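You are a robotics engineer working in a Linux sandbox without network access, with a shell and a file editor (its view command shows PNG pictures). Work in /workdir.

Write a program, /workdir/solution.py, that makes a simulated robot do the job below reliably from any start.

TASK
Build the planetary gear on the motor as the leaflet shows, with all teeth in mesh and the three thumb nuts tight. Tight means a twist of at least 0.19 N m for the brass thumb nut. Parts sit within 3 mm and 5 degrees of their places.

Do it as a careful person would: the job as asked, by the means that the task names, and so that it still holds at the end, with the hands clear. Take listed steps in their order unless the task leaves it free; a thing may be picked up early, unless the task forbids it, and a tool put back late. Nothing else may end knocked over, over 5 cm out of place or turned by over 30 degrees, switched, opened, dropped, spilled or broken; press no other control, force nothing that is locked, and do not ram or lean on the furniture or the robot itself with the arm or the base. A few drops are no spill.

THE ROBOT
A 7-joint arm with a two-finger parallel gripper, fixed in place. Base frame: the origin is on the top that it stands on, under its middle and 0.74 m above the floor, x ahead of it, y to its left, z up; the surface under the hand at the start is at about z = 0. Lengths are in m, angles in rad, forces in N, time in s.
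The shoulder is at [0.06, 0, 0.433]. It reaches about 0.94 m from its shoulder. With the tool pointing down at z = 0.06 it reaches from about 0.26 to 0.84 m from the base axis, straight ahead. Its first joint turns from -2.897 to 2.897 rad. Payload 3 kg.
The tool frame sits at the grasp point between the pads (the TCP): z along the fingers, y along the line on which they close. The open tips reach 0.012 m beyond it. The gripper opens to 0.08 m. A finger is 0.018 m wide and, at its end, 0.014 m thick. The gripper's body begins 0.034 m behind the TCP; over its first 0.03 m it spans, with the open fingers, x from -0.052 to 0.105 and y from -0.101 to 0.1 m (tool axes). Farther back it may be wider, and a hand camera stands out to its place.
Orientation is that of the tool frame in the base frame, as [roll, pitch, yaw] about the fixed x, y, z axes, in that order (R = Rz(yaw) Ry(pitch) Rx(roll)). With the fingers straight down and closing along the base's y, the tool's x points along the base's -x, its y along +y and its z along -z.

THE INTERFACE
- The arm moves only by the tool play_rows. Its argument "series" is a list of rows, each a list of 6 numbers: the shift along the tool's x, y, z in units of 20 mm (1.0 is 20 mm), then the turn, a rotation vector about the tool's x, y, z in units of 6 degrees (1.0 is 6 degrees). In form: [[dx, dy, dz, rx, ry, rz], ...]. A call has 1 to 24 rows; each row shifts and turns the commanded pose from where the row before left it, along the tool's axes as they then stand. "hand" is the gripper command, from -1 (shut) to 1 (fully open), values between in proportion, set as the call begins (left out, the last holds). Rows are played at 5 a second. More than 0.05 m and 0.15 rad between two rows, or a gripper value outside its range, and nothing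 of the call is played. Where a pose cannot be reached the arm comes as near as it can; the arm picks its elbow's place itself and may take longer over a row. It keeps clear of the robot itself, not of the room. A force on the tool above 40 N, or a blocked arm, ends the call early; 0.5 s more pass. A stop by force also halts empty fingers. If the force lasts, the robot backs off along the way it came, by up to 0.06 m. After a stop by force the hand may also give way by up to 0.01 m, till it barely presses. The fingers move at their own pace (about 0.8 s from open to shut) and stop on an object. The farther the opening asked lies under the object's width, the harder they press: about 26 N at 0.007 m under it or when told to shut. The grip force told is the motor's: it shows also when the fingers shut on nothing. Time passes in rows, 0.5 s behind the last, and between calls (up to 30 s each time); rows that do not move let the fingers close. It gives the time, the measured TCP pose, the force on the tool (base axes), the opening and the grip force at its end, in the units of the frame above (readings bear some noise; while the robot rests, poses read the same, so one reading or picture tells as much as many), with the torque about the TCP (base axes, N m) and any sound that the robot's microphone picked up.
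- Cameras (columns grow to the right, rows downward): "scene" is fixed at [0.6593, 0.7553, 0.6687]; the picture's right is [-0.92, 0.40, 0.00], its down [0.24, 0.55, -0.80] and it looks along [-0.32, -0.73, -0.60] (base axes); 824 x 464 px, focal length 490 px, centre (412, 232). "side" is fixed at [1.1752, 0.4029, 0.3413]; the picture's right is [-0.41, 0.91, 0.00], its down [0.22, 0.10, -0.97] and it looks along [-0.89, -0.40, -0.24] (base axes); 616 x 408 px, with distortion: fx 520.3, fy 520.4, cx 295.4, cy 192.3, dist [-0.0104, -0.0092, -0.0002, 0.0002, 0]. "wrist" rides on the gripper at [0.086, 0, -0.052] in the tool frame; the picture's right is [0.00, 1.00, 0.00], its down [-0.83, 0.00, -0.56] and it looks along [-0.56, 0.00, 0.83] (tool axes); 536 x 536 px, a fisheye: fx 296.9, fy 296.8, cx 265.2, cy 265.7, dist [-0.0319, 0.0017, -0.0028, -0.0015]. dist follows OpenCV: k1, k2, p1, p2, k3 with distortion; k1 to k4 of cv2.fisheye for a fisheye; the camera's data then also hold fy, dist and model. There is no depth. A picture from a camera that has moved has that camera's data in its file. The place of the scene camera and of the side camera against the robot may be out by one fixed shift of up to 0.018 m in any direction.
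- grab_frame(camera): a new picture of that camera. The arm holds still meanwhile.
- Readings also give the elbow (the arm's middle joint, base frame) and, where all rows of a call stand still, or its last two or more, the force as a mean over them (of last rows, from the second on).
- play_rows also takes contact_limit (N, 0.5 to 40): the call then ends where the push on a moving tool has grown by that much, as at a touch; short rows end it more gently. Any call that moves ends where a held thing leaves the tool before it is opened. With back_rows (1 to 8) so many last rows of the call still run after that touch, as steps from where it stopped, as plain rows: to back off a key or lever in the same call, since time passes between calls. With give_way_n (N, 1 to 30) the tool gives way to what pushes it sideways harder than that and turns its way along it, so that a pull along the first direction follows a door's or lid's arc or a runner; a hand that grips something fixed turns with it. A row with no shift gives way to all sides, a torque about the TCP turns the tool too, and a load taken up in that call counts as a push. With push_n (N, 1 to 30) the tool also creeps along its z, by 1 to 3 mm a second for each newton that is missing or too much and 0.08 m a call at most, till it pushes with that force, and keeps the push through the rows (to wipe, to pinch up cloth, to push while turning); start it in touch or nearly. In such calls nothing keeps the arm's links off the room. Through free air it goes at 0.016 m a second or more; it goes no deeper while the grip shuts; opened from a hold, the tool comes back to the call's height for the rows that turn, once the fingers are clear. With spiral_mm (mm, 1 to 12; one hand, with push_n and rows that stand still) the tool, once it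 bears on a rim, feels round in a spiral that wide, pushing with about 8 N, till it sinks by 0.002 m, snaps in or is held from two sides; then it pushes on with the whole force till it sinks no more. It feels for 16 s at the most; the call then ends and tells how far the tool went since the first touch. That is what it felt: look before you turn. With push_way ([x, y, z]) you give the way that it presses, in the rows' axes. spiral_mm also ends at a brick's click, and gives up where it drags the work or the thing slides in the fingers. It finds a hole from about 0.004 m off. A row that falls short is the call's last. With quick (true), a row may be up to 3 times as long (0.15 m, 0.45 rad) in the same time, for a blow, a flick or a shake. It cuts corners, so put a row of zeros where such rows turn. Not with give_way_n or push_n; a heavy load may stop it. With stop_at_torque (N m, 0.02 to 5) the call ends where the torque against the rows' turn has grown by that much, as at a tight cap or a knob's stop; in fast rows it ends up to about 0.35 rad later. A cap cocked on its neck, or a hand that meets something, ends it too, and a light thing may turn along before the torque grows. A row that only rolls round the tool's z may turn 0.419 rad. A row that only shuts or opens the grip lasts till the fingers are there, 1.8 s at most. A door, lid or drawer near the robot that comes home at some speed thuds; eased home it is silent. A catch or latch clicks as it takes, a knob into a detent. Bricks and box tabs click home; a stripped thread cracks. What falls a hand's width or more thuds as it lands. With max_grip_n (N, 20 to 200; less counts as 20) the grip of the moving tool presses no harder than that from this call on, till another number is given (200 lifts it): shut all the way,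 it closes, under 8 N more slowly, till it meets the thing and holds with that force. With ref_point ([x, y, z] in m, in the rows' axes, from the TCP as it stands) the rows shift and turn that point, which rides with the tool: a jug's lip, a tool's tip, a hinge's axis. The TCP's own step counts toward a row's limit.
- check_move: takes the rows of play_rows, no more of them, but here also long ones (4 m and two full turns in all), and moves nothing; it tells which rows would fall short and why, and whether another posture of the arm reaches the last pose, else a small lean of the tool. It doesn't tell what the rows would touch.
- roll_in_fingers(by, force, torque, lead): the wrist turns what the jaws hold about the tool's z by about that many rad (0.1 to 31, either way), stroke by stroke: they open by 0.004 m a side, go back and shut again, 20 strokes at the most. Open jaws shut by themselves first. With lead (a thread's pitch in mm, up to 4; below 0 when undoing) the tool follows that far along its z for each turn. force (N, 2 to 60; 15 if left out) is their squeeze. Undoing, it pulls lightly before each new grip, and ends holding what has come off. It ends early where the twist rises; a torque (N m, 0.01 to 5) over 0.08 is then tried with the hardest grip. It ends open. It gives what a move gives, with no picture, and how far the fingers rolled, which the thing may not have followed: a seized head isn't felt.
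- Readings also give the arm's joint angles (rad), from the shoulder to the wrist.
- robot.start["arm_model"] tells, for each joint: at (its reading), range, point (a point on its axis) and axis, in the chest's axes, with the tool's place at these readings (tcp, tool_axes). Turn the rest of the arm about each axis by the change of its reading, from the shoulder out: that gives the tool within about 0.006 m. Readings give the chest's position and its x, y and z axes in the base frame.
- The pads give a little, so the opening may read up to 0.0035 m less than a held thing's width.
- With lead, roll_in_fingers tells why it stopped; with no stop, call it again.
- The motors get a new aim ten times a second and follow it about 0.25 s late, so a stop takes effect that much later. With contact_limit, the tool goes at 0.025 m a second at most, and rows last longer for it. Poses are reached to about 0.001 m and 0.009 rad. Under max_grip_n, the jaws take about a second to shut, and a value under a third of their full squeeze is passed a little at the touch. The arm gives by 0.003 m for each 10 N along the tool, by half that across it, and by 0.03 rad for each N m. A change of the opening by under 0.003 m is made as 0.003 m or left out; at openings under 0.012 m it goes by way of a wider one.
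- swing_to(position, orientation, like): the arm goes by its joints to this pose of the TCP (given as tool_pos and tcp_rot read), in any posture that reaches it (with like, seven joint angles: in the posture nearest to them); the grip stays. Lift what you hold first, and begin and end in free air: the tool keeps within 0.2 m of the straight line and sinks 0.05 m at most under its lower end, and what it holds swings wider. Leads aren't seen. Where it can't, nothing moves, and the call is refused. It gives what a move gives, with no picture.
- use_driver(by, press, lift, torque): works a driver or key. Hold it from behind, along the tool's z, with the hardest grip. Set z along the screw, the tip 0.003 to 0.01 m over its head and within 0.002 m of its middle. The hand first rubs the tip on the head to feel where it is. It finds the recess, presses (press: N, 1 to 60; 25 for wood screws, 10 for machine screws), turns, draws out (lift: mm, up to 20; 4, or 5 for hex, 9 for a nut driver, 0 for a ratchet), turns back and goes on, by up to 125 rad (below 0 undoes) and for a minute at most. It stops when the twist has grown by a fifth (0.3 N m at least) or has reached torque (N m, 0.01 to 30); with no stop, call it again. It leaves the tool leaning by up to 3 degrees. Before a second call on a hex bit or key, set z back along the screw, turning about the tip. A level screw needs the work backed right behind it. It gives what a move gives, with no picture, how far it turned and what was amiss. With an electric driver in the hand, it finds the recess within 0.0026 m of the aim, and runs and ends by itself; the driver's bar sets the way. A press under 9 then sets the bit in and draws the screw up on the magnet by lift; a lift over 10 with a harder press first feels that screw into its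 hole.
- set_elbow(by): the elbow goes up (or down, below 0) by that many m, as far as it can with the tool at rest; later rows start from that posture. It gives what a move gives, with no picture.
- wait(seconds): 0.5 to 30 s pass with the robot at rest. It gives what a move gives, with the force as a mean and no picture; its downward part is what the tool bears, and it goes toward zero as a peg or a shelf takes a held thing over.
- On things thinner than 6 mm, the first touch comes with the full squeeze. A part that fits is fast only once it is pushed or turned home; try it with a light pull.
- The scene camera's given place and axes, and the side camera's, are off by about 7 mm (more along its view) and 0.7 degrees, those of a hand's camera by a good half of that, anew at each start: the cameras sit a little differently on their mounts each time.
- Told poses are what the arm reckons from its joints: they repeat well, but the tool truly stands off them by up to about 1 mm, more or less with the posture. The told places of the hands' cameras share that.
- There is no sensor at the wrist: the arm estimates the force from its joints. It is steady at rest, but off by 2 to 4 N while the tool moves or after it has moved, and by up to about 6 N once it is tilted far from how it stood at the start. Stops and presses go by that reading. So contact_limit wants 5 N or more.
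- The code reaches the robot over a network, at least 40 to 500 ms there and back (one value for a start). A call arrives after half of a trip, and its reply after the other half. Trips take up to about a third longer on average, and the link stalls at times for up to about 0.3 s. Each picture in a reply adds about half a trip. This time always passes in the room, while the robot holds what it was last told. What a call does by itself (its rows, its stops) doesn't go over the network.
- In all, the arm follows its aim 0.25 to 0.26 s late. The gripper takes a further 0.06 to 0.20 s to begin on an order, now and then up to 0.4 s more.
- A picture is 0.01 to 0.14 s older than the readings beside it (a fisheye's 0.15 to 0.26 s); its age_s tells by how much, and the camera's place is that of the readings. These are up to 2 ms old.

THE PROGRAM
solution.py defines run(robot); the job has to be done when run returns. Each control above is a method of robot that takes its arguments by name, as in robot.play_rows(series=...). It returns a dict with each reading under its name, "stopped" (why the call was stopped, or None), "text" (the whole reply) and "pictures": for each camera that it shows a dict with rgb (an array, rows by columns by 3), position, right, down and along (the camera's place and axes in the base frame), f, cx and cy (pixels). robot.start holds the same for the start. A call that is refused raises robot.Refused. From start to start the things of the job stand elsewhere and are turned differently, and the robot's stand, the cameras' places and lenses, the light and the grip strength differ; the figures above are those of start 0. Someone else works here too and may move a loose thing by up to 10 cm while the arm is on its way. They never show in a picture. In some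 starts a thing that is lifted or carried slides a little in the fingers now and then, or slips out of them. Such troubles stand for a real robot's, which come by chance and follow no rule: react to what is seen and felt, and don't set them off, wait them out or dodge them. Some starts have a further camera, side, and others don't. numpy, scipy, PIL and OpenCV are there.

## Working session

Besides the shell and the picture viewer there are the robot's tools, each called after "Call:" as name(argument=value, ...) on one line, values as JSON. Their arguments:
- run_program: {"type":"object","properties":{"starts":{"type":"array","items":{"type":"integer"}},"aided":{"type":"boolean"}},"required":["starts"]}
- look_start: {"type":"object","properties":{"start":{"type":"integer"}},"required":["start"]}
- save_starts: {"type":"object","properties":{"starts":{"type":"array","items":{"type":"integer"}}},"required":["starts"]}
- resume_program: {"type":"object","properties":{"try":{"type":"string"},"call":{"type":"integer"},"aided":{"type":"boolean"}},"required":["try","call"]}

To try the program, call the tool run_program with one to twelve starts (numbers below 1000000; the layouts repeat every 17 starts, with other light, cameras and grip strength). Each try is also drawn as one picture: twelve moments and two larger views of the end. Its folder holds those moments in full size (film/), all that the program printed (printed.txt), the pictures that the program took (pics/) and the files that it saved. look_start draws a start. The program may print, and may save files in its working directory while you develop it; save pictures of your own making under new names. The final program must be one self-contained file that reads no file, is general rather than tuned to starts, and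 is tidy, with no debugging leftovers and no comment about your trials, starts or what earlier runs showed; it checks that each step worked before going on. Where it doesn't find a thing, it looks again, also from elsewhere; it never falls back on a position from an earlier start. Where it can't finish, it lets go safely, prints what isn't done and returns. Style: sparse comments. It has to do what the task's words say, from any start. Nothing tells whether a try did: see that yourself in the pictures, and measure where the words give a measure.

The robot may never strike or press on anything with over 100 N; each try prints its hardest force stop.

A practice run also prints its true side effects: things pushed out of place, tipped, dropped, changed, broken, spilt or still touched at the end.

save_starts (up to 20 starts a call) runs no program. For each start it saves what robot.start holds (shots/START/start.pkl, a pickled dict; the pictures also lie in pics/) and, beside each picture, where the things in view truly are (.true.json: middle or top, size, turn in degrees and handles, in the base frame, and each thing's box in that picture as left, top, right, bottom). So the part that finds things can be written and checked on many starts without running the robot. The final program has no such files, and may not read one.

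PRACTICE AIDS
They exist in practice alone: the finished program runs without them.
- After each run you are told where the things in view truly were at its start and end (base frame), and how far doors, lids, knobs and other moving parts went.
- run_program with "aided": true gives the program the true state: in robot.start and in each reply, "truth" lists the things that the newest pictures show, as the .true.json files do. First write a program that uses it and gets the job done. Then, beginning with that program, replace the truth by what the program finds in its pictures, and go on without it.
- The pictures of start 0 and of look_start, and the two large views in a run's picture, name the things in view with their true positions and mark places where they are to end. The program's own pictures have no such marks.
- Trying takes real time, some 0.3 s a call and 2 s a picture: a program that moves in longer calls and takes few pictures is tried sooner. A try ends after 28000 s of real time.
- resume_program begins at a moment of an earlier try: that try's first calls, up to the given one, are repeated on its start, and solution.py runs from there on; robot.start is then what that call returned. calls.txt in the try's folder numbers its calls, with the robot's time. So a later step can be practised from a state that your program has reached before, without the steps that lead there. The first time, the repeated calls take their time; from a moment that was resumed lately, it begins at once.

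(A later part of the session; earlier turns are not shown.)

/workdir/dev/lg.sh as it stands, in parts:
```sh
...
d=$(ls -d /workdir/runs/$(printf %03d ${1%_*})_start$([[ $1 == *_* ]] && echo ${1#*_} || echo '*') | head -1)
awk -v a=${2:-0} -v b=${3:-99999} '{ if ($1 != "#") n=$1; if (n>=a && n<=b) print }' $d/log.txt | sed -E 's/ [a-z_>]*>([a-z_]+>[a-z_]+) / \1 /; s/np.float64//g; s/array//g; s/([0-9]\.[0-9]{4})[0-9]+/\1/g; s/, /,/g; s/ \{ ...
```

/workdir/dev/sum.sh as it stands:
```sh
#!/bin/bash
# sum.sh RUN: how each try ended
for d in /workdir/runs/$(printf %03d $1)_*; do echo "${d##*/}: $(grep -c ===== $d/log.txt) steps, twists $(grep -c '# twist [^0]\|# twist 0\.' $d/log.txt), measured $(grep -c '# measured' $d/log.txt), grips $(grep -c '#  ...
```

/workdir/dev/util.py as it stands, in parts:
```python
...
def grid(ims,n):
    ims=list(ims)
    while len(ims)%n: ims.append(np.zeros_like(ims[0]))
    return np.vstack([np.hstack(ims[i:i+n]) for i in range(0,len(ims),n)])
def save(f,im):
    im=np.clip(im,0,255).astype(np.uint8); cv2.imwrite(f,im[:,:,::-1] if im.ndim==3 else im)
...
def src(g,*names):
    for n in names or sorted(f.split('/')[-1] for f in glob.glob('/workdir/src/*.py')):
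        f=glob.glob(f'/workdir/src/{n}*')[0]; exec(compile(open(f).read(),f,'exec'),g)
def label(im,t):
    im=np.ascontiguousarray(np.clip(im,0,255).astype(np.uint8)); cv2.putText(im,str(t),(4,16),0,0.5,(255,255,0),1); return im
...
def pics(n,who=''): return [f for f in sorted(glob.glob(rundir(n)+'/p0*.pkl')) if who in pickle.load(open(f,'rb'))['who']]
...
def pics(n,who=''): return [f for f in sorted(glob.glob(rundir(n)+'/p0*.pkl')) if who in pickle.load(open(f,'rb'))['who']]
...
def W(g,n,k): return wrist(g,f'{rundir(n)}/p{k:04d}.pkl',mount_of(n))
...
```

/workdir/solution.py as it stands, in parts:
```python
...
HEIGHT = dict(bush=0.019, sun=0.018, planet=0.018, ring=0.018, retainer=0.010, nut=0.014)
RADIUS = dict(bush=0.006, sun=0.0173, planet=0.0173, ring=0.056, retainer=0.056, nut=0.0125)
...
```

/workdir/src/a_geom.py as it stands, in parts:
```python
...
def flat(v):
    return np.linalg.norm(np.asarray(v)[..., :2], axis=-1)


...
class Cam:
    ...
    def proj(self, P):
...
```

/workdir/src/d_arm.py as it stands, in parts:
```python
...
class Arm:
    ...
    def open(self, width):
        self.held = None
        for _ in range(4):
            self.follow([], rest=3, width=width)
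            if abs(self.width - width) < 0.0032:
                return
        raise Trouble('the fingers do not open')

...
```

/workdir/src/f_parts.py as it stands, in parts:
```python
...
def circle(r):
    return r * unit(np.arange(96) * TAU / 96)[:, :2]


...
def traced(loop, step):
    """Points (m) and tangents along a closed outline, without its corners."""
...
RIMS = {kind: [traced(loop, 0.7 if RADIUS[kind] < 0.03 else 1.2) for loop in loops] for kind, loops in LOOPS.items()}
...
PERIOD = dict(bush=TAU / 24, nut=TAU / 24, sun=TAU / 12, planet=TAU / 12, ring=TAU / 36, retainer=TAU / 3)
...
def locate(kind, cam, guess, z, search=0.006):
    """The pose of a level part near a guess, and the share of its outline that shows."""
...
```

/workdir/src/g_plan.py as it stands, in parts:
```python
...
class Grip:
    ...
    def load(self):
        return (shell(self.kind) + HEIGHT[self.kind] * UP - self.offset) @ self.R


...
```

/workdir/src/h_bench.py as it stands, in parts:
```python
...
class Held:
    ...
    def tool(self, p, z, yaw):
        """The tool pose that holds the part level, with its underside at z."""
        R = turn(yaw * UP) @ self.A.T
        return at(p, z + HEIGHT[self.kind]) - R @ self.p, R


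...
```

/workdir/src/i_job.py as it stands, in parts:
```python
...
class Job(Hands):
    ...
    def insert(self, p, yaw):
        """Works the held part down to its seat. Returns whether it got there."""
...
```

```bash
cd /workdir; grep -n "slipped\|inspect nut\|===== nut\|# new nut\|# new bush" runs/021_start0/log.txt | tail -30 | cut -c1-200; grep -n "PIC" runs/021_start0/log.txt | tail -40 | cut -c1-100 | head -24; cat runs/021_start0/printed.txt | head -20
```

```text
1031:   # inspect nut [0.57   0.1418] [ 0.5696  0.1437  0.014   0.     -0.     -0.    ] 0.41304347826086957
1039:   # new nut [0.57   0.1418] 25
1043:   # inspect nut [0.57   0.1418] [ 0.5696  0.142   0.014   0.      0.     -0.    ] 0.45652173913043476
1048:   # inspect nut [0.57   0.1418] [ 0.5709  0.1399  0.014  -0.      0.      0.    ] 0.45652173913043476
1053:   # inspect nut [0.57   0.1418] [ 0.5701  0.1422  0.014  -0.     -0.     -0.    ] 0.4420289855072464
1061:   # new nut [0.57   0.1418] 25
1065:   # inspect nut [0.57   0.1418] [ 0.5695  0.1419  0.014   0.      0.     -0.    ] 0.427536231884058
1070:   # inspect nut [0.57   0.1418] [ 0.5706  0.1399  0.014  -0.      0.      0.    ] 0.37681159420289856
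1075:   # inspect nut [0.57   0.1418] [ 0.5696  0.1438  0.014   0.     -0.      0.    ] 0.39855072463768115
1083:   # new nut [0.5701 0.1417] 25
1087:   # inspect nut [0.5701 0.1417] [ 0.5697  0.1419  0.014   0.      0.     -0.    ] 0.463768115942029
1092:   # inspect nut [0.5701 0.1417] [0.5707 0.1401 0.014  0.     0.     0.    ] 0.4492753623188406
1097:   # inspect nut [0.5701 0.1417] [ 0.5698  0.1438  0.014  -0.     -0.      0.    ] 0.42028985507246375
1105:   # new nut [0.5699 0.1418] 25
1109:   # inspect nut [0.5699 0.1418] [ 0.5696  0.1419  0.014   0.      0.     -0.    ] 0.4420289855072464
1114:   # inspect nut [0.5699 0.1418] [ 0.5707  0.1399  0.014  -0.      0.      0.    ] 0.42028985507246375
1119:   # inspect nut [0.5699 0.1418] [ 0.5697  0.1436  0.014  -0.     -0.      0.    ] 0.41304347826086957
1127:   # new nut [0.5698 0.1417] 25
1131:   # inspect nut [0.5698 0.1417] [ 0.5696  0.142   0.014   0.      0.     -0.    ] 0.4492753623188406
1136:   # inspect nut [0.5698 0.1417] [ 0.5707  0.1401  0.014  -0.      0.      0.    ] 0.39855072463768115
1141:   # inspect nut [0.5698 0.1417] [ 0.5696  0.1438  0.014  -0.     -0.      0.    ] 0.391304347826087
1149:   # new nut [0.5699 0.1417] 25
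1153:   # inspect nut [0.5699 0.1417] [ 0.57   0.142  0.014  0.     0.    -0.   ] 0.4492753623188406
1158:   # inspect nut [0.5699 0.1417] [ 0.57    0.1416  0.014   0.      0.     -0.    ] 0.38405797101449274
1163:   # inspect nut [0.5699 0.1417] [ 0.5696  0.1438  0.014  -0.     -0.      0.    ] 0.427536231884058
1171:   # new nut [0.5699 0.1417] 25
1175:   # inspect nut [0.5699 0.1417] [ 0.5699  0.1419  0.014   0.      0.     -0.    ] 0.43478260869565216
1180:   # inspect nut [0.5699 0.1417] [0.5706 0.1399 0.014  0.     0.     0.    ] 0.45652173913043476
1185:   # inspect nut [0.5699 0.1417] [ 0.5696  0.1439  0.014   0.     -0.      0.    ] 0.427536231884058
1193:   # new nut [0.5701 0.1418] 25
1020:788 PIC mount>fetch>inspect>views>view>look
1025:792 PIC mount>fetch>inspect>views>view>look
1030:796 PIC mount>fetch>inspect>views>view>look
1035:800 PIC mount>fetch>look_round>views>view>look
1038:803 PIC mount>fetch>look_round>views>view>look
1042:806 PIC mount>fetch>inspect>views>view>look
1047:810 PIC mount>fetch>inspect>views>view>look
1052:814 PIC mount>fetch>inspect>views>view>look
1057:818 PIC mount>fetch>look_round>views>view>look
1060:821 PIC mount>fetch>look_round>views>view>look
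1064:824 PIC mount>fetch>inspect>views>view>look
1069:828 PIC mount>fetch>inspect>views>view>look
1074:832 PIC mount>fetch>inspect>views>view>look
1079:836 PIC mount>fetch>look_round>views>view>look
1082:839 PIC mount>fetch>look_round>views>view>look
1086:842 PIC mount>fetch>inspect>views>view>look
1091:846 PIC mount>fetch>inspect>views>view>look
1096:850 PIC mount>fetch>inspect>views>view>look
1101:854 PIC mount>fetch>look_round>views>view>look
1104:857 PIC mount>fetch>look_round>views>view>look
1108:860 PIC mount>fetch>inspect>views>view>look
1113:864 PIC mount>fetch>inspect>views>view>look
1118:868 PIC mount>fetch>inspect>views>view>look
1123:872 PIC mount>fetch>look_round>views>view>look
Stopped: no nut can be taken. Not done: nut 2, nut 3
```

```bash
cd /workdir; grep -n "slipped\|===== nut" runs/021_start0/log.txt | cut -c1-200; grep -n "inspect nut" runs/021_start0/log.txt | head -8 | cut -c1-160; cat > dev/t7.py <<'E'
import sys; sys.path.insert(0,'/workdir/dev')
from util import *
g={'dbg':lambda *a:None}; src(g)
ims=[]
fs=pics('21_0','inspect')
ks=[int(f[-8:-4]) for f in fs]
print(ks)
for k in [788,792,796]+[int(a) for a in sys.argv[1:]]:
    cam=W(g,'21_0',k)
    tr=[t for t in cam.d['truth'] if 'nut' in t['name']] if isinstance(cam.d['truth'],list) else cam.d['truth']
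    t=min(tr,key=lambda t:np.linalg.norm(cam.proj(np.array(t['centre']))-[265,265]))
    print(k,{a:b for a,b in t.items()})
    u,v=cam.proj(np.array(t['centre'])).astype(int)
    ims.append(label(cv2.resize(cam.rgb[v-50:v+50,u-50:u+50],None,fx=3,fy=3,interpolation=cv2.INTER_CUBIC),k))
save('/workdir/dev/a.png',grid(ims,3))
E
python3 dev/t7.py
```

```text
76:   # slipped [ 0.4517 -0.0805  0.1693  2.572   0.0031 -0.0003]
583:   # ===== nut 0
705:   # ===== nut 1
747:   # slipped [ 0.382  -0.1628  0.1694 -2.7264 -0.0043  0.0022]
848:   # slipped [ 0.395  -0.2759  0.0439  2.3555  0.0006  0.0001]
588:   # inspect nut [ 0.4034 -0.1382] [ 0.4033 -0.1373  0.014  -0.      0.      0.    ] 0.8260869565217391
710:   # inspect nut [ 0.196  -0.1709] [ 0.1973 -0.1695  0.014  -0.      0.      0.    ] 0.7753623188405797
734:   # inspect nut [ 0.2346 -0.3079] [ 0.2347 -0.3067  0.014  -0.      0.      0.    ] 0.7898550724637681
759:   # inspect nut [ 0.3947 -0.2765] [ 0.3946 -0.2773  0.014   0.      0.     -0.    ] 0.39855072463768115
764:   # inspect nut [ 0.3947 -0.2765] [ 0.3925 -0.2754  0.014   0.      0.      0.    ] 0.37681159420289856
769:   # inspect nut [ 0.3947 -0.2765] [ 0.3955 -0.2765  0.014  -0.      0.     -0.    ] 0.4927536231884058
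781:   # inspect nut [ 0.395  -0.2773] [ 0.395  -0.2772  0.014   0.      0.     -0.    ] 0.37681159420289856
786:   # inspect nut [ 0.395  -0.2773] [ 0.3923 -0.2756  0.014   0.      0.      0.    ] 0.35507246376811596
[44, 64, 85, 110, 133, 161, 190, 215, 241, 294, 317, 347, 379, 407, 435, 536, 556, 575, 579, 583, 593, 597, 601, 611, 615, 619, 629, 633, 637, 657, 661, 665, 685, 689, 693, 716, 720, 724, 734, 738, 742, 752, 756, 760, 770, 774, 778, 788, 792, 796, 806, 810, 814, 824, 828, 832, 842, 846, 850, 860, 864, 868, 878, 882, 886, 896, 900, 904, 914, 918, 922]
788 {'name': 'brass thumb nut', 'centre': [0.57, 0.142, 0.007], 'size': [0.025, 0.025, 0.014], 'yaw': 20.0, 'tilt': 180, 'foot_top_z': [0.0, 0.014]}
792 {'name': 'brass thumb nut', 'centre': [0.57, 0.142, 0.007], 'size': [0.025, 0.025, 0.014], 'yaw': 20.0, 'tilt': 180, 'foot_top_z': [0.0, 0.014]}
796 {'name': 'brass thumb nut', 'centre': [0.57, 0.142, 0.007], 'size': [0.025, 0.025, 0.014], 'yaw': 20.0, 'tilt': 180, 'foot_top_z': [0.0, 0.014]}
```

```bash
cd /workdir; python3 dev/t7.py 536 556 575 | cut -c1-200 | tail -3; sed -n 735,900p runs/021_start0/log.txt | grep "^   #" | cut -c1-170 | head -50
```

```text
536 {'name': 'brass thumb nut', 'centre': [0.197, -0.169, 0.007], 'size': [0.025, 0.025, 0.014], 'yaw': -7.0, 'tilt': 0, 'foot_top_z': [0.0, 0.014]}
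556 {'name': 'brass thumb nut', 'centre': [0.234, -0.307, 0.007], 'size': [0.025, 0.025, 0.014], 'yaw': -136.0, 'tilt': 0, 'foot_top_z': [0.0, 0.014]}
575 {'name': 'brass thumb nut', 'centre': [0.395, -0.277, 0.007], 'size': [0.025, 0.025, 0.014], 'yaw': 87.0, 'tilt': 180, 'foot_top_z': [0.0, 0.014]}
   # grip (0, 0, 3) True 0.0 [-1.0528  0.7245  0.      2.6452  0.0005 -0.228  -0.006 ]
   # before [ 0.2347 -0.307   0.014  -0.      0.      0.    ] 0.9855072463768116
   # gripped [ 0.2344 -0.3069  0.014   2.0944  0.      0.    ] 0.9326923076923077 0.0238
   # slipped [ 0.382  -0.1628  0.1694 -2.7264 -0.0043  0.0022]
   # new nut [ 0.3947 -0.2765] 23
   # inspect nut [ 0.3947 -0.2765] [ 0.3946 -0.2773  0.014   0.      0.     -0.    ] 0.39855072463768115
   # inspect nut [ 0.3947 -0.2765] [ 0.3925 -0.2754  0.014   0.      0.      0.    ] 0.37681159420289856
   # inspect nut [ 0.3947 -0.2765] [ 0.3955 -0.2765  0.014  -0.      0.     -0.    ] 0.4927536231884058
   # new nut [ 0.395  -0.2773] 25
   # inspect nut [ 0.395  -0.2773] [ 0.395  -0.2772  0.014   0.      0.     -0.    ] 0.37681159420289856
   # inspect nut [ 0.395  -0.2773] [ 0.3923 -0.2756  0.014   0.      0.      0.    ] 0.35507246376811596
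   # inspect nut [ 0.395  -0.2773] [ 0.3954 -0.2763  0.014  -0.      0.     -0.    ] 0.4927536231884058
   # new nut [ 0.3947 -0.277 ] 25
   # inspect nut [ 0.3947 -0.277 ] [ 0.3948 -0.2771  0.014   0.      0.     -0.    ] 0.43478260869565216
   # inspect nut [ 0.3947 -0.277 ] [ 0.3926 -0.2757  0.014   0.     -0.      0.    ] 0.37681159420289856
   # inspect nut [ 0.3947 -0.277 ] [ 0.3953 -0.2764  0.014   0.      0.     -0.    ] 0.4782608695652174
   # new nut [ 0.395  -0.2772] 25
   # inspect nut [ 0.395  -0.2772] [ 0.3947 -0.2771  0.014   0.      0.     -0.    ] 0.36231884057971014
   # inspect nut [ 0.395  -0.2772] [ 0.3925 -0.2757  0.014   0.      0.      0.    ] 0.39855072463768115
   # inspect nut [ 0.395  -0.2772] [ 0.3956 -0.2765  0.014  -0.      0.     -0.    ] 0.5072463768115942
   # grip (0, 0, 4) True 0.0 [-0.6885  0.748   0.      2.4228  0.0024 -0.0292  0.0945]
   # before [ 0.3916 -0.2733  0.014  -0.     -0.     -0.    ] 0.463768115942029
   # gripped [ 0.3912 -0.273   0.014   2.3562 -0.     -0.    ] 0.6057692307692307 0.0238
   # slipped [ 0.395  -0.2759  0.0439  2.3555  0.0006  0.0001]
   # new nut [ 0.399 -0.281] 25
   # inspect nut [ 0.399 -0.281] [ 0.3987 -0.2809  0.014  -0.      0.      0.    ] 0.43478260869565216
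   # inspect nut [ 0.399 -0.281] [ 0.3968 -0.2793  0.014   0.      0.      0.    ] 0.38405797101449274
   # inspect nut [ 0.399 -0.281] [ 0.4004 -0.2795  0.014   0.      0.     -0.    ] 0.8405797101449275
   # grip (-0.15, 0, 4) False 0.0 [-0.6651  0.7875  0.      2.4638  0.0705 -0.2591  0.0509]
   # before [ 0.3964 -0.277   0.014   0.      0.      0.    ] 0.5289855072463768
   # gripped [ 0.3968 -0.277   0.014   2.3562  0.      0.    ] 0.37254901960784315 0.0234
   # inspect nut [ 0.2667 -0.3824] [ 0.2688 -0.3779  0.014   0.     -0.     -0.    ] 0.39855072463768115
   # inspect nut [ 0.2667 -0.3824] [ 0.2695 -0.3794  0.014   0.      0.     -0.    ] 0.42028985507246375
```

View /workdir/dev/a.png

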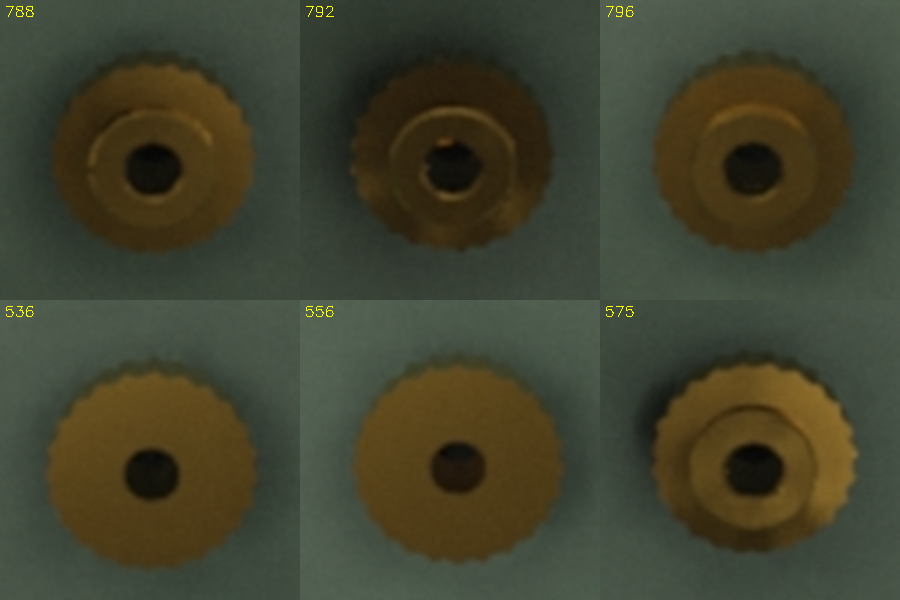

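```bash
cd /workdir; cat dev/slips.py; python3 dev/slips.py 17 18 19 20 21 2>&1 | cut -c1-220 | tail -40; ls runs | tr '\n' ' '
```

```text
import sys,glob,re,numpy as np
for d in sorted(sum((glob.glob(f'/workdir/runs/{int(r):03d}_*') for r in sys.argv[1:]),[])):
    L=open(d+'/log.txt').read().split('\n'); out=[]; kind=''; t0=0; path=0; last=None; picks=0; g=0
    for l in L:
        if l.startswith('   # close'): c=np.array(re.findall(r'-?\d+\.\d*',l)[:2],float)
        if '=====' in l: kind=l.split()[2]
        m=re.match(r'(\d+) t([\d.]+) \S+ (\S+) .* p\[([^\]]*)\]',l)
        if m:
            t=float(m[2]); who=m[3].split('>')[-1]; p=np.array(m[4].split(','),float)
            if last is not None: path+=np.linalg.norm(p-last)
            last=p
            if 'close_on>shut' in m[3]: t0=t; path=0; picks+=1; g=float(re.search(r' g([\d.]+)',l)[1])
        if '# slipped' in l: out.append(f'SLIP {kind} {who} {t-t0:.0f}s {path:.0f}mm r{np.linalg.norm(last[:2]-c*1000):.0f}')
        if '# in hand' in l:
            v=re.findall(r'-?\d+\.\d*(?:e-?\d+)?',l)
            if abs(float(v[2]))>1: out.append(f'slide {kind} {float(v[2]):.1f}')
    print(d[-12:].split('/')[-1],f'g{g:.0f} picks{picks}',*out,sep=' | ')
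Traceback (most recent call last):
  File "/workdir/dev/slips.py", line 3, in <module>
    L=open(d+'/log.txt').read().split('\n'); out=[]; kind=''; t0=0; path=0; last=None; picks=0; g=0
      ~~~~^^^^^^^^^^^^^^
FileNotFoundError: [Errno 2] No such file or directory: '/workdir/runs/017_start9/log.txt'
002_start1 003_start0 004_start0 005_start0 006_start0 007_start0 009_start0 009_start1 009_start12 009_start14 009_start3 009_start7 009_start8 009_start9 010_start0 011_start0 012_start9 013_start9 014_start9 015_start9 016_start9 017_start9 018_start0 018_start1 018_start12 018_start14 018_start16 018_start2 018_start3 018_start6 019_start0 019_start35 019_start36 019_start37 019_start38 019_start40 019_start42 019_start47 020_start35 021_start0 021_start37 021_start38 021_start40 021_start42 021_start47 022_start0 
```

```bash
cd /workdir; cat > dev/t8.py <<'E'
import sys; sys.path.insert(0,'/workdir/dev')
from util import *
g={'dbg':lambda *a:None}; src(g)
# side views of an upright nut in the fingers / on the pin
ims=[]
for run,who,n in (('21_37','close_on',-1),('21_37','check_hold',-1),('21_37','screw',-1),('21_37','take',-1)):
    f=pics(run,who)[n]; k=int(f[-8:-4]); cam=W(g,run,k)
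    P=cam.tool[0]+cam.tool[1]@np.array([0,0,0.008 if who!='screw' and who!='take' else 0.035])
    u,v=cam.proj(P).astype(int)
    ims.append(label(cv2.resize(np.clip(cam.rgb[v-70:v+70,u-70:u+70]*1.4,0,255).astype(np.uint8),None,fx=3,fy=3,interpolation=cv2.INTER_CUBIC),who))
save('/workdir/dev/a.png',grid(ims,2))
E
python3 dev/t8.py; cat dev/e4.py
```

```text
def run(robot):
    arm = Arm(robot); ch = arm.chain; rng = np.random.default_rng(1); data = []
    arm.go(at(arm.p, 0.4))
    p = np.array([0.3, 0.3, 0.3]); arm.swing(p, down(3.5), ch.joints(p, down(3.5)))
    while len(data) < 220:
        tw = 0 if abs(arm.q[4]) > TWIST else rng.choice([2.2, -2.2])
        p = at(ch.shoulder + rng.uniform(0.17, 0.5) * unit(rng.uniform(0.55, 1.0)), rng.choice([0.17, 0.17, 0.24, 0.33]))
        R = down(rng.uniform(0, TAU)) @ turn([0, rng.choice([0, 0, 0.4, -0.4]), 0])
        q = ch.joints(p, R, tw)
        if q is None: continue
        q0 = arm.q.copy(); r = arm.swing(p, R, q)
        data.append((q0, q, r, arm.q.copy()))
        _pk.dump(data, open('swings.pkl', 'wb'))
```

```bash
cd /workdir; python3 dev/slips.py 18 19 20 21 2>&1 | cut -c1-260 | tail -40
```

```text
018_start0 | g26 picks3 | SLIP bush travel 16s 558mm r189
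018_start1 | g26 picks9 | SLIP ring travel 4s 147mm r216
018_start12 | g29 picks10 | slide sun -4.3 | SLIP retainer travel 6s 272mm r165
018_start14 | g35 picks2 | SLIP bush travel 4s 149mm r219
018_start16 | g39 picks2 | SLIP bush travel 7s 252mm r242
018_start2 | g41 picks3 | SLIP bush travel 5s 150mm r372
018_start3 | g37 picks11
018_start6 | g27 picks1 | SLIP bush take 1s 24mm r171
019_start0 | g26 picks2
019_start35 | g28 picks15
019_start36 | g33 picks16 | slide sun -4.0
019_start37 | g34 picks13
019_start38 | g32 picks12 | slide sun -4.0 | slide planet -4.2
019_start40 | g38 picks17 | SLIP nut travel 4s 146mm r202 | SLIP nut travel 4s 145mm r305
019_start42 | g20 picks6
019_start47 | g22 picks11 | SLIP ring travel 4s 111mm r151 | SLIP ring take 2s 29mm r232
020_start35 | g0 picks0
021_start0 | g25 picks20 | SLIP bush cross 9s 173mm r108 | slide sun -6.2 | slide ring -3.3 | SLIP nut cross 8s 362mm r182 | SLIP nut take 2s 30mm r294
021_start37 | g34 picks18
021_start38 | g32 picks20 | SLIP retainer rise 4s 125mm r301 | SLIP retainer cross 8s 231mm r194 | SLIP nut travel 10s 212mm r112
021_start40 | g38 picks16
021_start42 | g20 picks14
021_start47 | g22 picks14 | SLIP bush rise 4s 103mm r259 | slide ring -4.0
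```

View /workdir/dev/a.png

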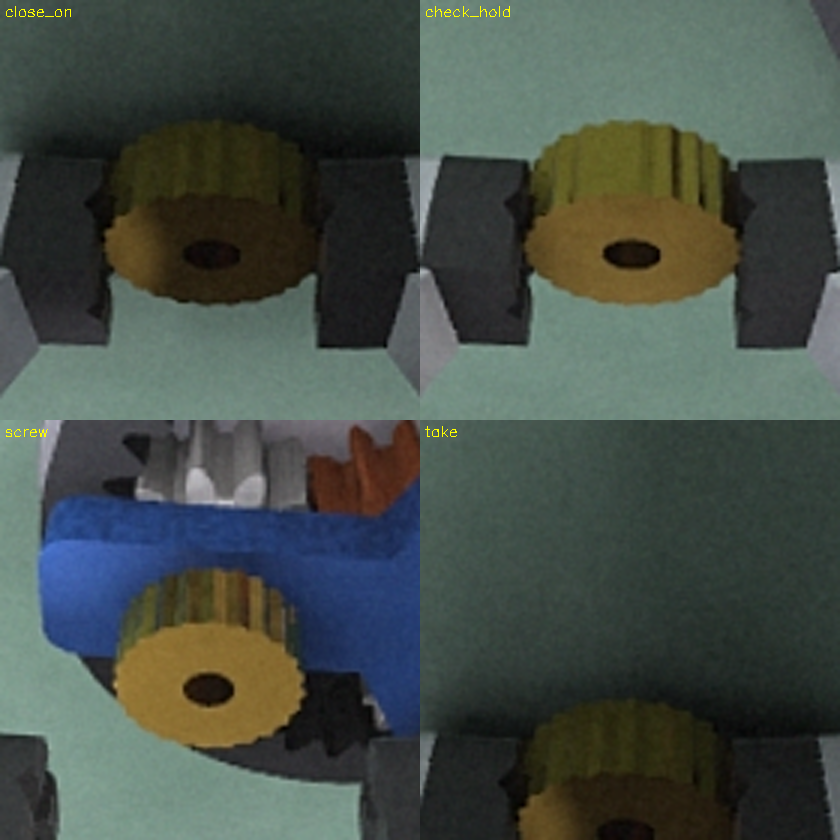

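```bash
cd /workdir; ls runs/018_start14 | grep -v "^p0" | tr '\n' ' '; cat > dev/t8.py <<'E'
import sys; sys.path.insert(0,'/workdir/dev')
from util import *
import re
# how dropped things lay afterwards
for d in sorted(glob.glob('/workdir/runs/01[89]_*')+glob.glob('/workdir/runs/021_*')):
    seen=set()
    for f in sorted(glob.glob(d+'/p0*.pkl')):
        T=pickle.load(open(f,'rb'))['truth'] or []
        for t in T:
            if t['name']!='leaflet' and t.get('tilt',0)>8: seen.add((t['name'],t['tilt'],tuple(np.round(t['centre'],2))))
    print(d[-12:],sorted(seen))
E
python3 dev/t8.py | cut -c1-330 | sed 's/np.float64//g'
```

```text
calls.txt film film.png log.txt pics printed.txt solution.py start.pkl s/018_start0 []
s/018_start1 []
/018_start12 []
/018_start14 []
/018_start16 []
s/018_start2 []
s/018_start3 []
s/018_start6 []
s/019_start0 []
/019_start35 []
/019_start36 []
/019_start37 []
/019_start38 []
/019_start40 []
/019_start42 []
/019_start47 [('ring gear', 10, ((0.09), (0.48), (0.09)))]
s/021_start0 [('brass thumb nut', 180, ((0.27), (-0.38), (0.01))), ('brass thumb nut', 180, ((0.37), (-0.08), (0.13))), ('brass thumb nut', 180, ((0.4), (-0.28), (0.01))), ('brass thumb nut', 180, ((0.57), (0.14), np.flo
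/021_start37 []
/021_start38 []
/021_start40 []
/021_start42 []
/021_start47 []
```

```bash
cd /workdir; cat > dev/t8.py <<'E'
import sys; sys.path.insert(0,'/workdir/dev')
from util import *
g={'dbg':lambda *a:None}; src(g); globals().update({k:g[k] for k in ('locate','circle','traced','RIMS','RADIUS','HEIGHT','PERIOD','TAU','agreement','fit_part','flat')})
RIMS['collar']=[traced(l,0.5) for l in (circle(7.45),circle(3.2)[::-1])]; RADIUS['collar']=0.0075; HEIGHT['collar']=0.004; PERIOD['collar']=1e-6
for run in ('21_0','21_37','21_38','21_40','21_42','21_47','19_35','19_36','19_40'):
    out=[]
    for f in pics(run,'inspect'):
        k=int(f[-8:-4]); cam=W(g,run,k)
        if not cam.d['truth']: continue
        t=min([t for t in cam.d['truth'] if t['name']!='leaflet'],key=lambda t:flat(cam.p-0.03*cam.tool[1][:,0]-np.array(t['centre'])))
        if 'nut' not in t['name']: continue
        p=np.array(t['centre']); x,s=locate('nut',cam,p,0.014,0.014); y,c=locate('collar',cam,p,0.014,0.006)
        out.append(f"{'F' if t['tilt']>90 else 'u'} {s:.2f} {c:.2f} {flat(y[:3]-p)*1000:.1f}")
    print(run,' | '.join(out[:22]))
E
python3 dev/t8.py
```

```text
21_0 u 0.83 0.30 0.4 | u 0.78 0.30 0.6 | u 0.79 0.30 0.7 | F 0.41 0.87 0.4 | F 0.38 0.64 0.5 | F 0.49 0.72 0.5 | F 0.41 0.83 0.1 | F 0.40 0.69 0.2 | F 0.46 0.80 0.5 | F 0.44 0.85 0.3 | F 0.38 0.65 0.7 | F 0.46 0.79 0.5 | F 0.36 0.83 0.3 | F 0.38 0.71 0.4 | F 0.53 0.72 0.5 | F 0.41 0.85 0.3 | F 0.34 0.77 0.4 | F 0.85 0.64 0.5 | F 0.41 0.68 0.2 | F 0.42 0.75 0.4 | F 0.57 0.97 0.6 | F 0.42 0.90 0.5
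21_37 u 0.70 0.38 1.4 | u 0.67 0.32 1.4 | u 0.75 0.38 1.3
21_38 u 0.74 0.30 0.2 | u 0.80 0.30 0.6 | u 0.82 0.47 0.5 | u 0.80 0.36 0.9 | u 0.86 0.40 0.6
21_40 u 0.73 0.34 0.4 | u 0.85 0.35 0.7 | u 0.84 0.38 1.1 | u 0.86 0.37 0.5 | u 0.77 0.33 0.5 | u 0.75 0.33 0.7 | u 0.81 0.35 0.6 | u 0.75 0.34 0.3 | u 0.85 0.34 0.5 | u 0.71 0.32 0.4 | u 0.80 0.43 0.6
21_42 u 0.86 0.43 0.6 | u 0.72 0.43 0.7 | u 0.86 0.48 0.9 | u 0.77 0.40 0.4
21_47 u 0.75 0.30 1.1 | u 0.78 0.30 0.6 | u 0.78 0.33 0.4 | u 0.73 0.36 0.8
19_35 u 0.80 0.30 1.5 | u 0.80 0.31 0.9 | u 0.83 0.35 1.1 | u 0.76 0.30 1.0
19_36 u 0.70 0.30 0.2 | u 0.67 0.30 0.4 | u 0.77 0.30 0.4 | u 0.72 0.38 0.3
19_40 u 0.78 0.34 0.5 | u 0.85 0.37 0.7 | u 0.85 0.38 0.4 | u 0.85 0.39 1.0 | u 0.86 0.42 0.7 | u 0.78 0.30 0.7 | u 0.70 0.33 0.4 | u 0.73 0.37 0.4 | u 0.78 0.36 0.4 | u 0.75 0.29 0.4 | u 0.77 0.35 0.4 | u 0.73 0.34 0.4
```

```bash
cd /workdir; grep -h "out of reach" runs/02[01]_*/log.txt | sed -E 's/^[0-9]+ t[0-9.]+ //; s/ p\[.*\] w/ w/' | cut -c1-330 | head -8; echo; grep -h REFUSED runs/021_*/log.txt | cut -d' ' -f3- | cut -c1-300 | sort | uniq -c | sort -rn | head; dev/sum.sh 21
```

```text
play_ mount>fetch>inspect>views>view>travel>cross n9 {} w0.0407 g0.0  {'out of reach, approached as far as the arm can': 'row 5 (row 5: joint 4 at its end (1 is at the shoulder); short by 0.008 m and 0.035 rad)'}
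play_ mount>fetch>inspect>views>view>travel>cross n20 {} w0.0407 g0.1  {'out of reach, approached as far as the arm can': 'row 2 (row 2: joint 4 at its end (1 is at the shoulder); short by 0.003 m and 0.07 rad)'}
play_ mount>fetch>inspect>views>view>travel>rise n3 {} w0.0407 g0.0  {'out of reach, approached as far as the arm can': 'row 2 (row 2: joint 4 at its end (1 is at the shoulder); short by 0.027 m and 0.0 rad)'}
play_ mount>fetch>set_down>travel>rise n6 {} w0.0324 g25.7  {'out of reach, approached as far as the arm can': "row 2 (row 2: the arm would meet the robot's body; short by 0.023 m and 0.0 rad)"}
play_ mount>fetch>take>travel n6 {} w0.0263 g0.1  {'out of reach, approached as far as the arm can': "row 5 (row 5: the arm would meet the robot's body; short by 0.012 m and 0.052 rad)"}
play_ mount>fetch>inspect>views>view>travel n6 {} w0.0263 g0.0  {'out of reach, approached as far as the arm can': "row 1 (row 1: the arm would meet the robot's body; short by 0.018 m and 0.07 rad)"}
play_ mount>fetch>set_down>travel>cross n18 {} w0.0237 g31.6  {'out of reach, approached as far as the arm can': 'row 13 (row 13: joint 5, 6 at its end (1 is at the shoulder); short by 0.009 m and 0.07 rad)'}
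play_ mount>fetch>set_down>travel>rise n4 {} w0.0237 g32.5  {'out of reach, approached as far as the arm can': 'row 2 (row 2: joint 5, 6 at its end (1 is at the shoulder); short by 0.02 m and 0.0 rad)'}

     59 mount>fetch>set_down>travel>cross>swing REFUSED it found no way there; nothing moved
     12 mount>fetch>inspect>views>view>travel>cross>swing REFUSED it found no way there; nothing moved
021_start0: 11 steps, twists 0, measured 0, grips 20, strokes 8, refused 10, short 4 Stopped: no nut can be taken. Not done: nut 2, nut 3 
021_start37: 12 steps, twists 2, measured 1, grips 20, strokes 12, refused 0, short 2 
021_start38: 12 steps, twists 0, measured 0, grips 20, strokes 11, refused 59, short 18 
021_start40: 12 steps, twists 1, measured 0, grips 22, strokes 13, refused 0, short 2 
021_start42: 12 steps, twists 1, measured 0, grips 14, strokes 27, refused 2, short 6 
021_start47: 12 steps, twists 0, measured 0, grips 15, strokes 28, refused 0, short 0 
```

```bash
cd /workdir; grep -h "roll_ .*tighten" runs/021_start{42,47,37}/log.txt | sed -E 's/^[0-9]+ t[0-9.]+ //; s/ p\[[^]]*\] r\[[^]]*\]//; s/mount>fit_in>//' | cut -c1-330 | head -14; grep -h "# stroke" runs/021_start47/log.txt | head -11 | cut -c1-60; grep -h "tighten n" runs/021_start47/log.txt | sed -n '26,45p' | sed -E 's/^[0-9]+ t[0-9.]+ //; s/ p\[[^]]*\]//; s/mount>fit_in>//' | cut -c1-130
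```

```text
roll_ tighten>roll n0 {'by': 2.0, 'force': 38, 'torque': 0.2} F[0.47, 0.41, -0.82] T[-0.1, 0.07, 0.05] w0.038 g0.1 the twist at the wrist rose to the torque asked for {'fingers rolled': 1.641, 'strokes': 3}
roll_ tighten>roll n0 {'by': 2.0, 'force': 38, 'torque': 0.2} F[0.98, 1.19, -0.26] T[0.0, 0.15, 0.1] w0.038 g0.2  {'fingers rolled': 2.007, 'strokes': 3}
roll_ tighten>roll n0 {'by': 2.0, 'force': 38, 'torque': 0.2} F[1.32, 0.56, 1.05] T[-0.03, 0.04, -0.02] w0.038 g0.1 the twist at the wrist rose to the torque asked for {'fingers rolled': 0.279, 'strokes': 2}
roll_ tighten>roll n0 {'by': 2.0, 'force': 38, 'torque': 0.2} F[1.76, 0.67, -1.32] T[0.04, 0.09, 0.1] w0.038 g0.0 the twist at the wrist rose to the torque asked for {'fingers rolled': 0.209, 'strokes': 2}
roll_ tighten>roll n0 {'by': 2.0, 'force': 38, 'torque': 0.2} F[-0.57, -0.65, -0.32] T[0.13, -0.17, -0.1] w0.0379 g0.0 the twist at the wrist rose to the torque asked for {'fingers rolled': 1.501, 'strokes': 4}
roll_ tighten>roll n0 {'by': 2.0, 'force': 38, 'torque': 0.2} F[-1.58, -0.3, -0.21] T[0.08, -0.19, -0.03] w0.0379 g0.1  {'fingers rolled': 2.007, 'strokes': 4}
roll_ tighten>roll n0 {'by': 2.0, 'force': 38, 'torque': 0.2} F[-0.04, -0.66, -1.6] T[0.03, -0.03, 0.01] w0.0379 g0.1 the twist at the wrist rose to the torque asked for {'fingers rolled': 0.192, 'strokes': 2}
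roll_ tighten>roll n0 {'by': 2.0, 'force': 38, 'torque': 0.2} F[-0.63, -1.34, -1.01] T[0.17, -0.17, -0.13] w0.0379 g0.0 the twist at the wrist rose to the torque asked for {'fingers rolled': 0.035, 'strokes': 2}
roll_ tighten>roll n0 {'by': 2.0, 'force': 38, 'torque': 0.2} F[-1.26, -1.56, -0.12] T[-0.01, -0.12, 0.15] w0.0377 g0.0 the twist at the wrist rose to the torque asked for {'fingers rolled': 0.035, 'strokes': 2}
roll_ tighten>roll n0 {'by': 2.0, 'force': 38, 'torque': 0.2} F[-0.98, -1.25, -1.2] T[0.06, -0.12, 0.04] w0.0377 g0.1 the twist at the wrist rose to the torque asked for {'fingers rolled': 0.035, 'strokes': 2}
roll_ tighten>roll n0 {'by': 2.0, 'force': 38, 'torque': 0.2} F[-0.48, -1.59, -0.71] T[0.12, -0.04, -0.05] w0.0377 g0.0 the twist at the wrist rose to the torque asked for {'fingers rolled': 0.035, 'strokes': 2}
   # stroke [23.8 23.8 23.8 23.8 23.8] 0
   # stroke [23.8 23.8 23.8 23.8 23.8] 0
   # stroke [23.8 23.8 23.8 24.2 24.2] 1
   # stroke [24.2 23.8 24.  24.2 24. ] 2
   # stroke [24.2 24.  24.2 24.2 24.2] 2
   # stroke [24.  23.8 24.  24.5 24.2] 3
   # stroke [24.  23.8 24.  24.5 24.2] 4
   # stroke [24.  23.8 24.2 24.5 24. ] 5
   # stroke [24.  24.  24.2 24.5 24.2] 6
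   # stroke [23.8 23.8 24.2 24.2 24. ] 7
   # stroke [24.  23.8 24.2 24.2 24. ] 8
play_ tighten n13 {} r[-3.14, -0.002, -0.002] F[-1.1, 0.2, -0.5] T[0.09, -0.2, -0.16] w0.0372 g0.1  
play_ tighten n1 {} r[3.14, 0.002, -0.401] F[-1.1, 0.8, 2.0] T[-0.12, -0.03, 0.0] w0.0238 g21.5  
play_ tighten n1 {} r[3.142, 0.005, -0.806] F[-0.2, -1.6, 0.9] T[0.04, -0.04, -0.17] w0.024 g22.0  
play_ tighten n1 {} r[3.14, 0.003, -1.201] F[-2.8, -1.2, 0.5] T[0.24, -0.11, -0.05] w0.0245 g21.8  
play_ tighten n1 {} r[3.14, -0.003, -1.597] F[-1.3, 1.3, -1.0] T[0.06, -0.18, 0.15] w0.0242 g22.5  
play_ tighten n13 {} r[3.142, -0.004, -0.002] F[-2.0, -1.6, 0.1] T[0.2, -0.3, -0.05] w0.0372 g0.1  
play_ tighten n6 {} r[-3.142, 0.0, -0.397] F[-1.2, -0.1, -0.2] T[0.11, -0.02, 0.18] w0.0238 g21.7  
play_ tighten n6 {} r[3.14, 0.005, -0.794] F[-2.1, 0.3, -0.3] T[-0.07, -0.11, 0.05] w0.024 g21.5  
play_ tighten n6 {} r[-3.14, 0.004, -1.192] F[-1.0, 0.5, -0.5] T[0.05, -0.21, 0.06] w0.0245 g21.9  
play_ tighten n6 {} r[3.141, 0.003, -1.593] F[-1.3, 1.0, 0.4] T[-0.05, 0.06, 0.04] w0.0242 g22.2  
play_ tighten n13 {} r[3.142, -0.004, -0.002] F[-0.6, -0.1, -0.4] T[0.07, -0.08, -0.12] w0.0372 g0.0  
play_ tighten n6 {} r[3.14, 0.0, -0.398] F[-0.8, -0.4, 0.0] T[0.14, -0.09, -0.02] w0.0238 g22.2  
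play_ tighten n6 {} r[3.142, 0.004, -0.796] F[0.1, -0.4, 0.6] T[0.07, -0.15, -0.16] w0.0242 g21.6  
play_ tighten n6 {} r[3.138, 0.002, -1.199] F[-0.1, -0.2, 0.0] T[0.1, -0.15, 0.07] w0.0245 g22.0  
play_ tighten n6 {} r[3.138, 0.004, -1.588] F[-1.3, -1.3, 0.6] T[0.08, -0.13, 0.19] w0.024 g22.4  
play_ tighten n13 {} r[3.142, -0.002, 0.002] F[-1.5, 0.1, 0.4] T[0.06, -0.24, -0.11] w0.0372 g0.1  
play_ tighten n1 {} r[-3.141, 0.002, -0.405] F[-2.1, -1.6, -1.1] T[0.11, -0.34, 0.01] w0.024 g21.6  
play_ tighten n1 {} r[-3.142, 0.003, -0.803] F[-1.5, -1.7, 0.0] T[0.1, -0.19, -0.01] w0.0242 g22.3  
play_ tighten n1 {} r[3.14, -0.002, -1.196] F[-1.4, -2.4, 0.6] T[0.24, -0.23, 0.06] w0.0245 g21.9  
play_ tighten n1 {} r[3.14, 0.0, -1.597] F[-1.7, -1.1, 0.2] T[0.16, -0.15, 0.02] w0.0242 g22.3  
```

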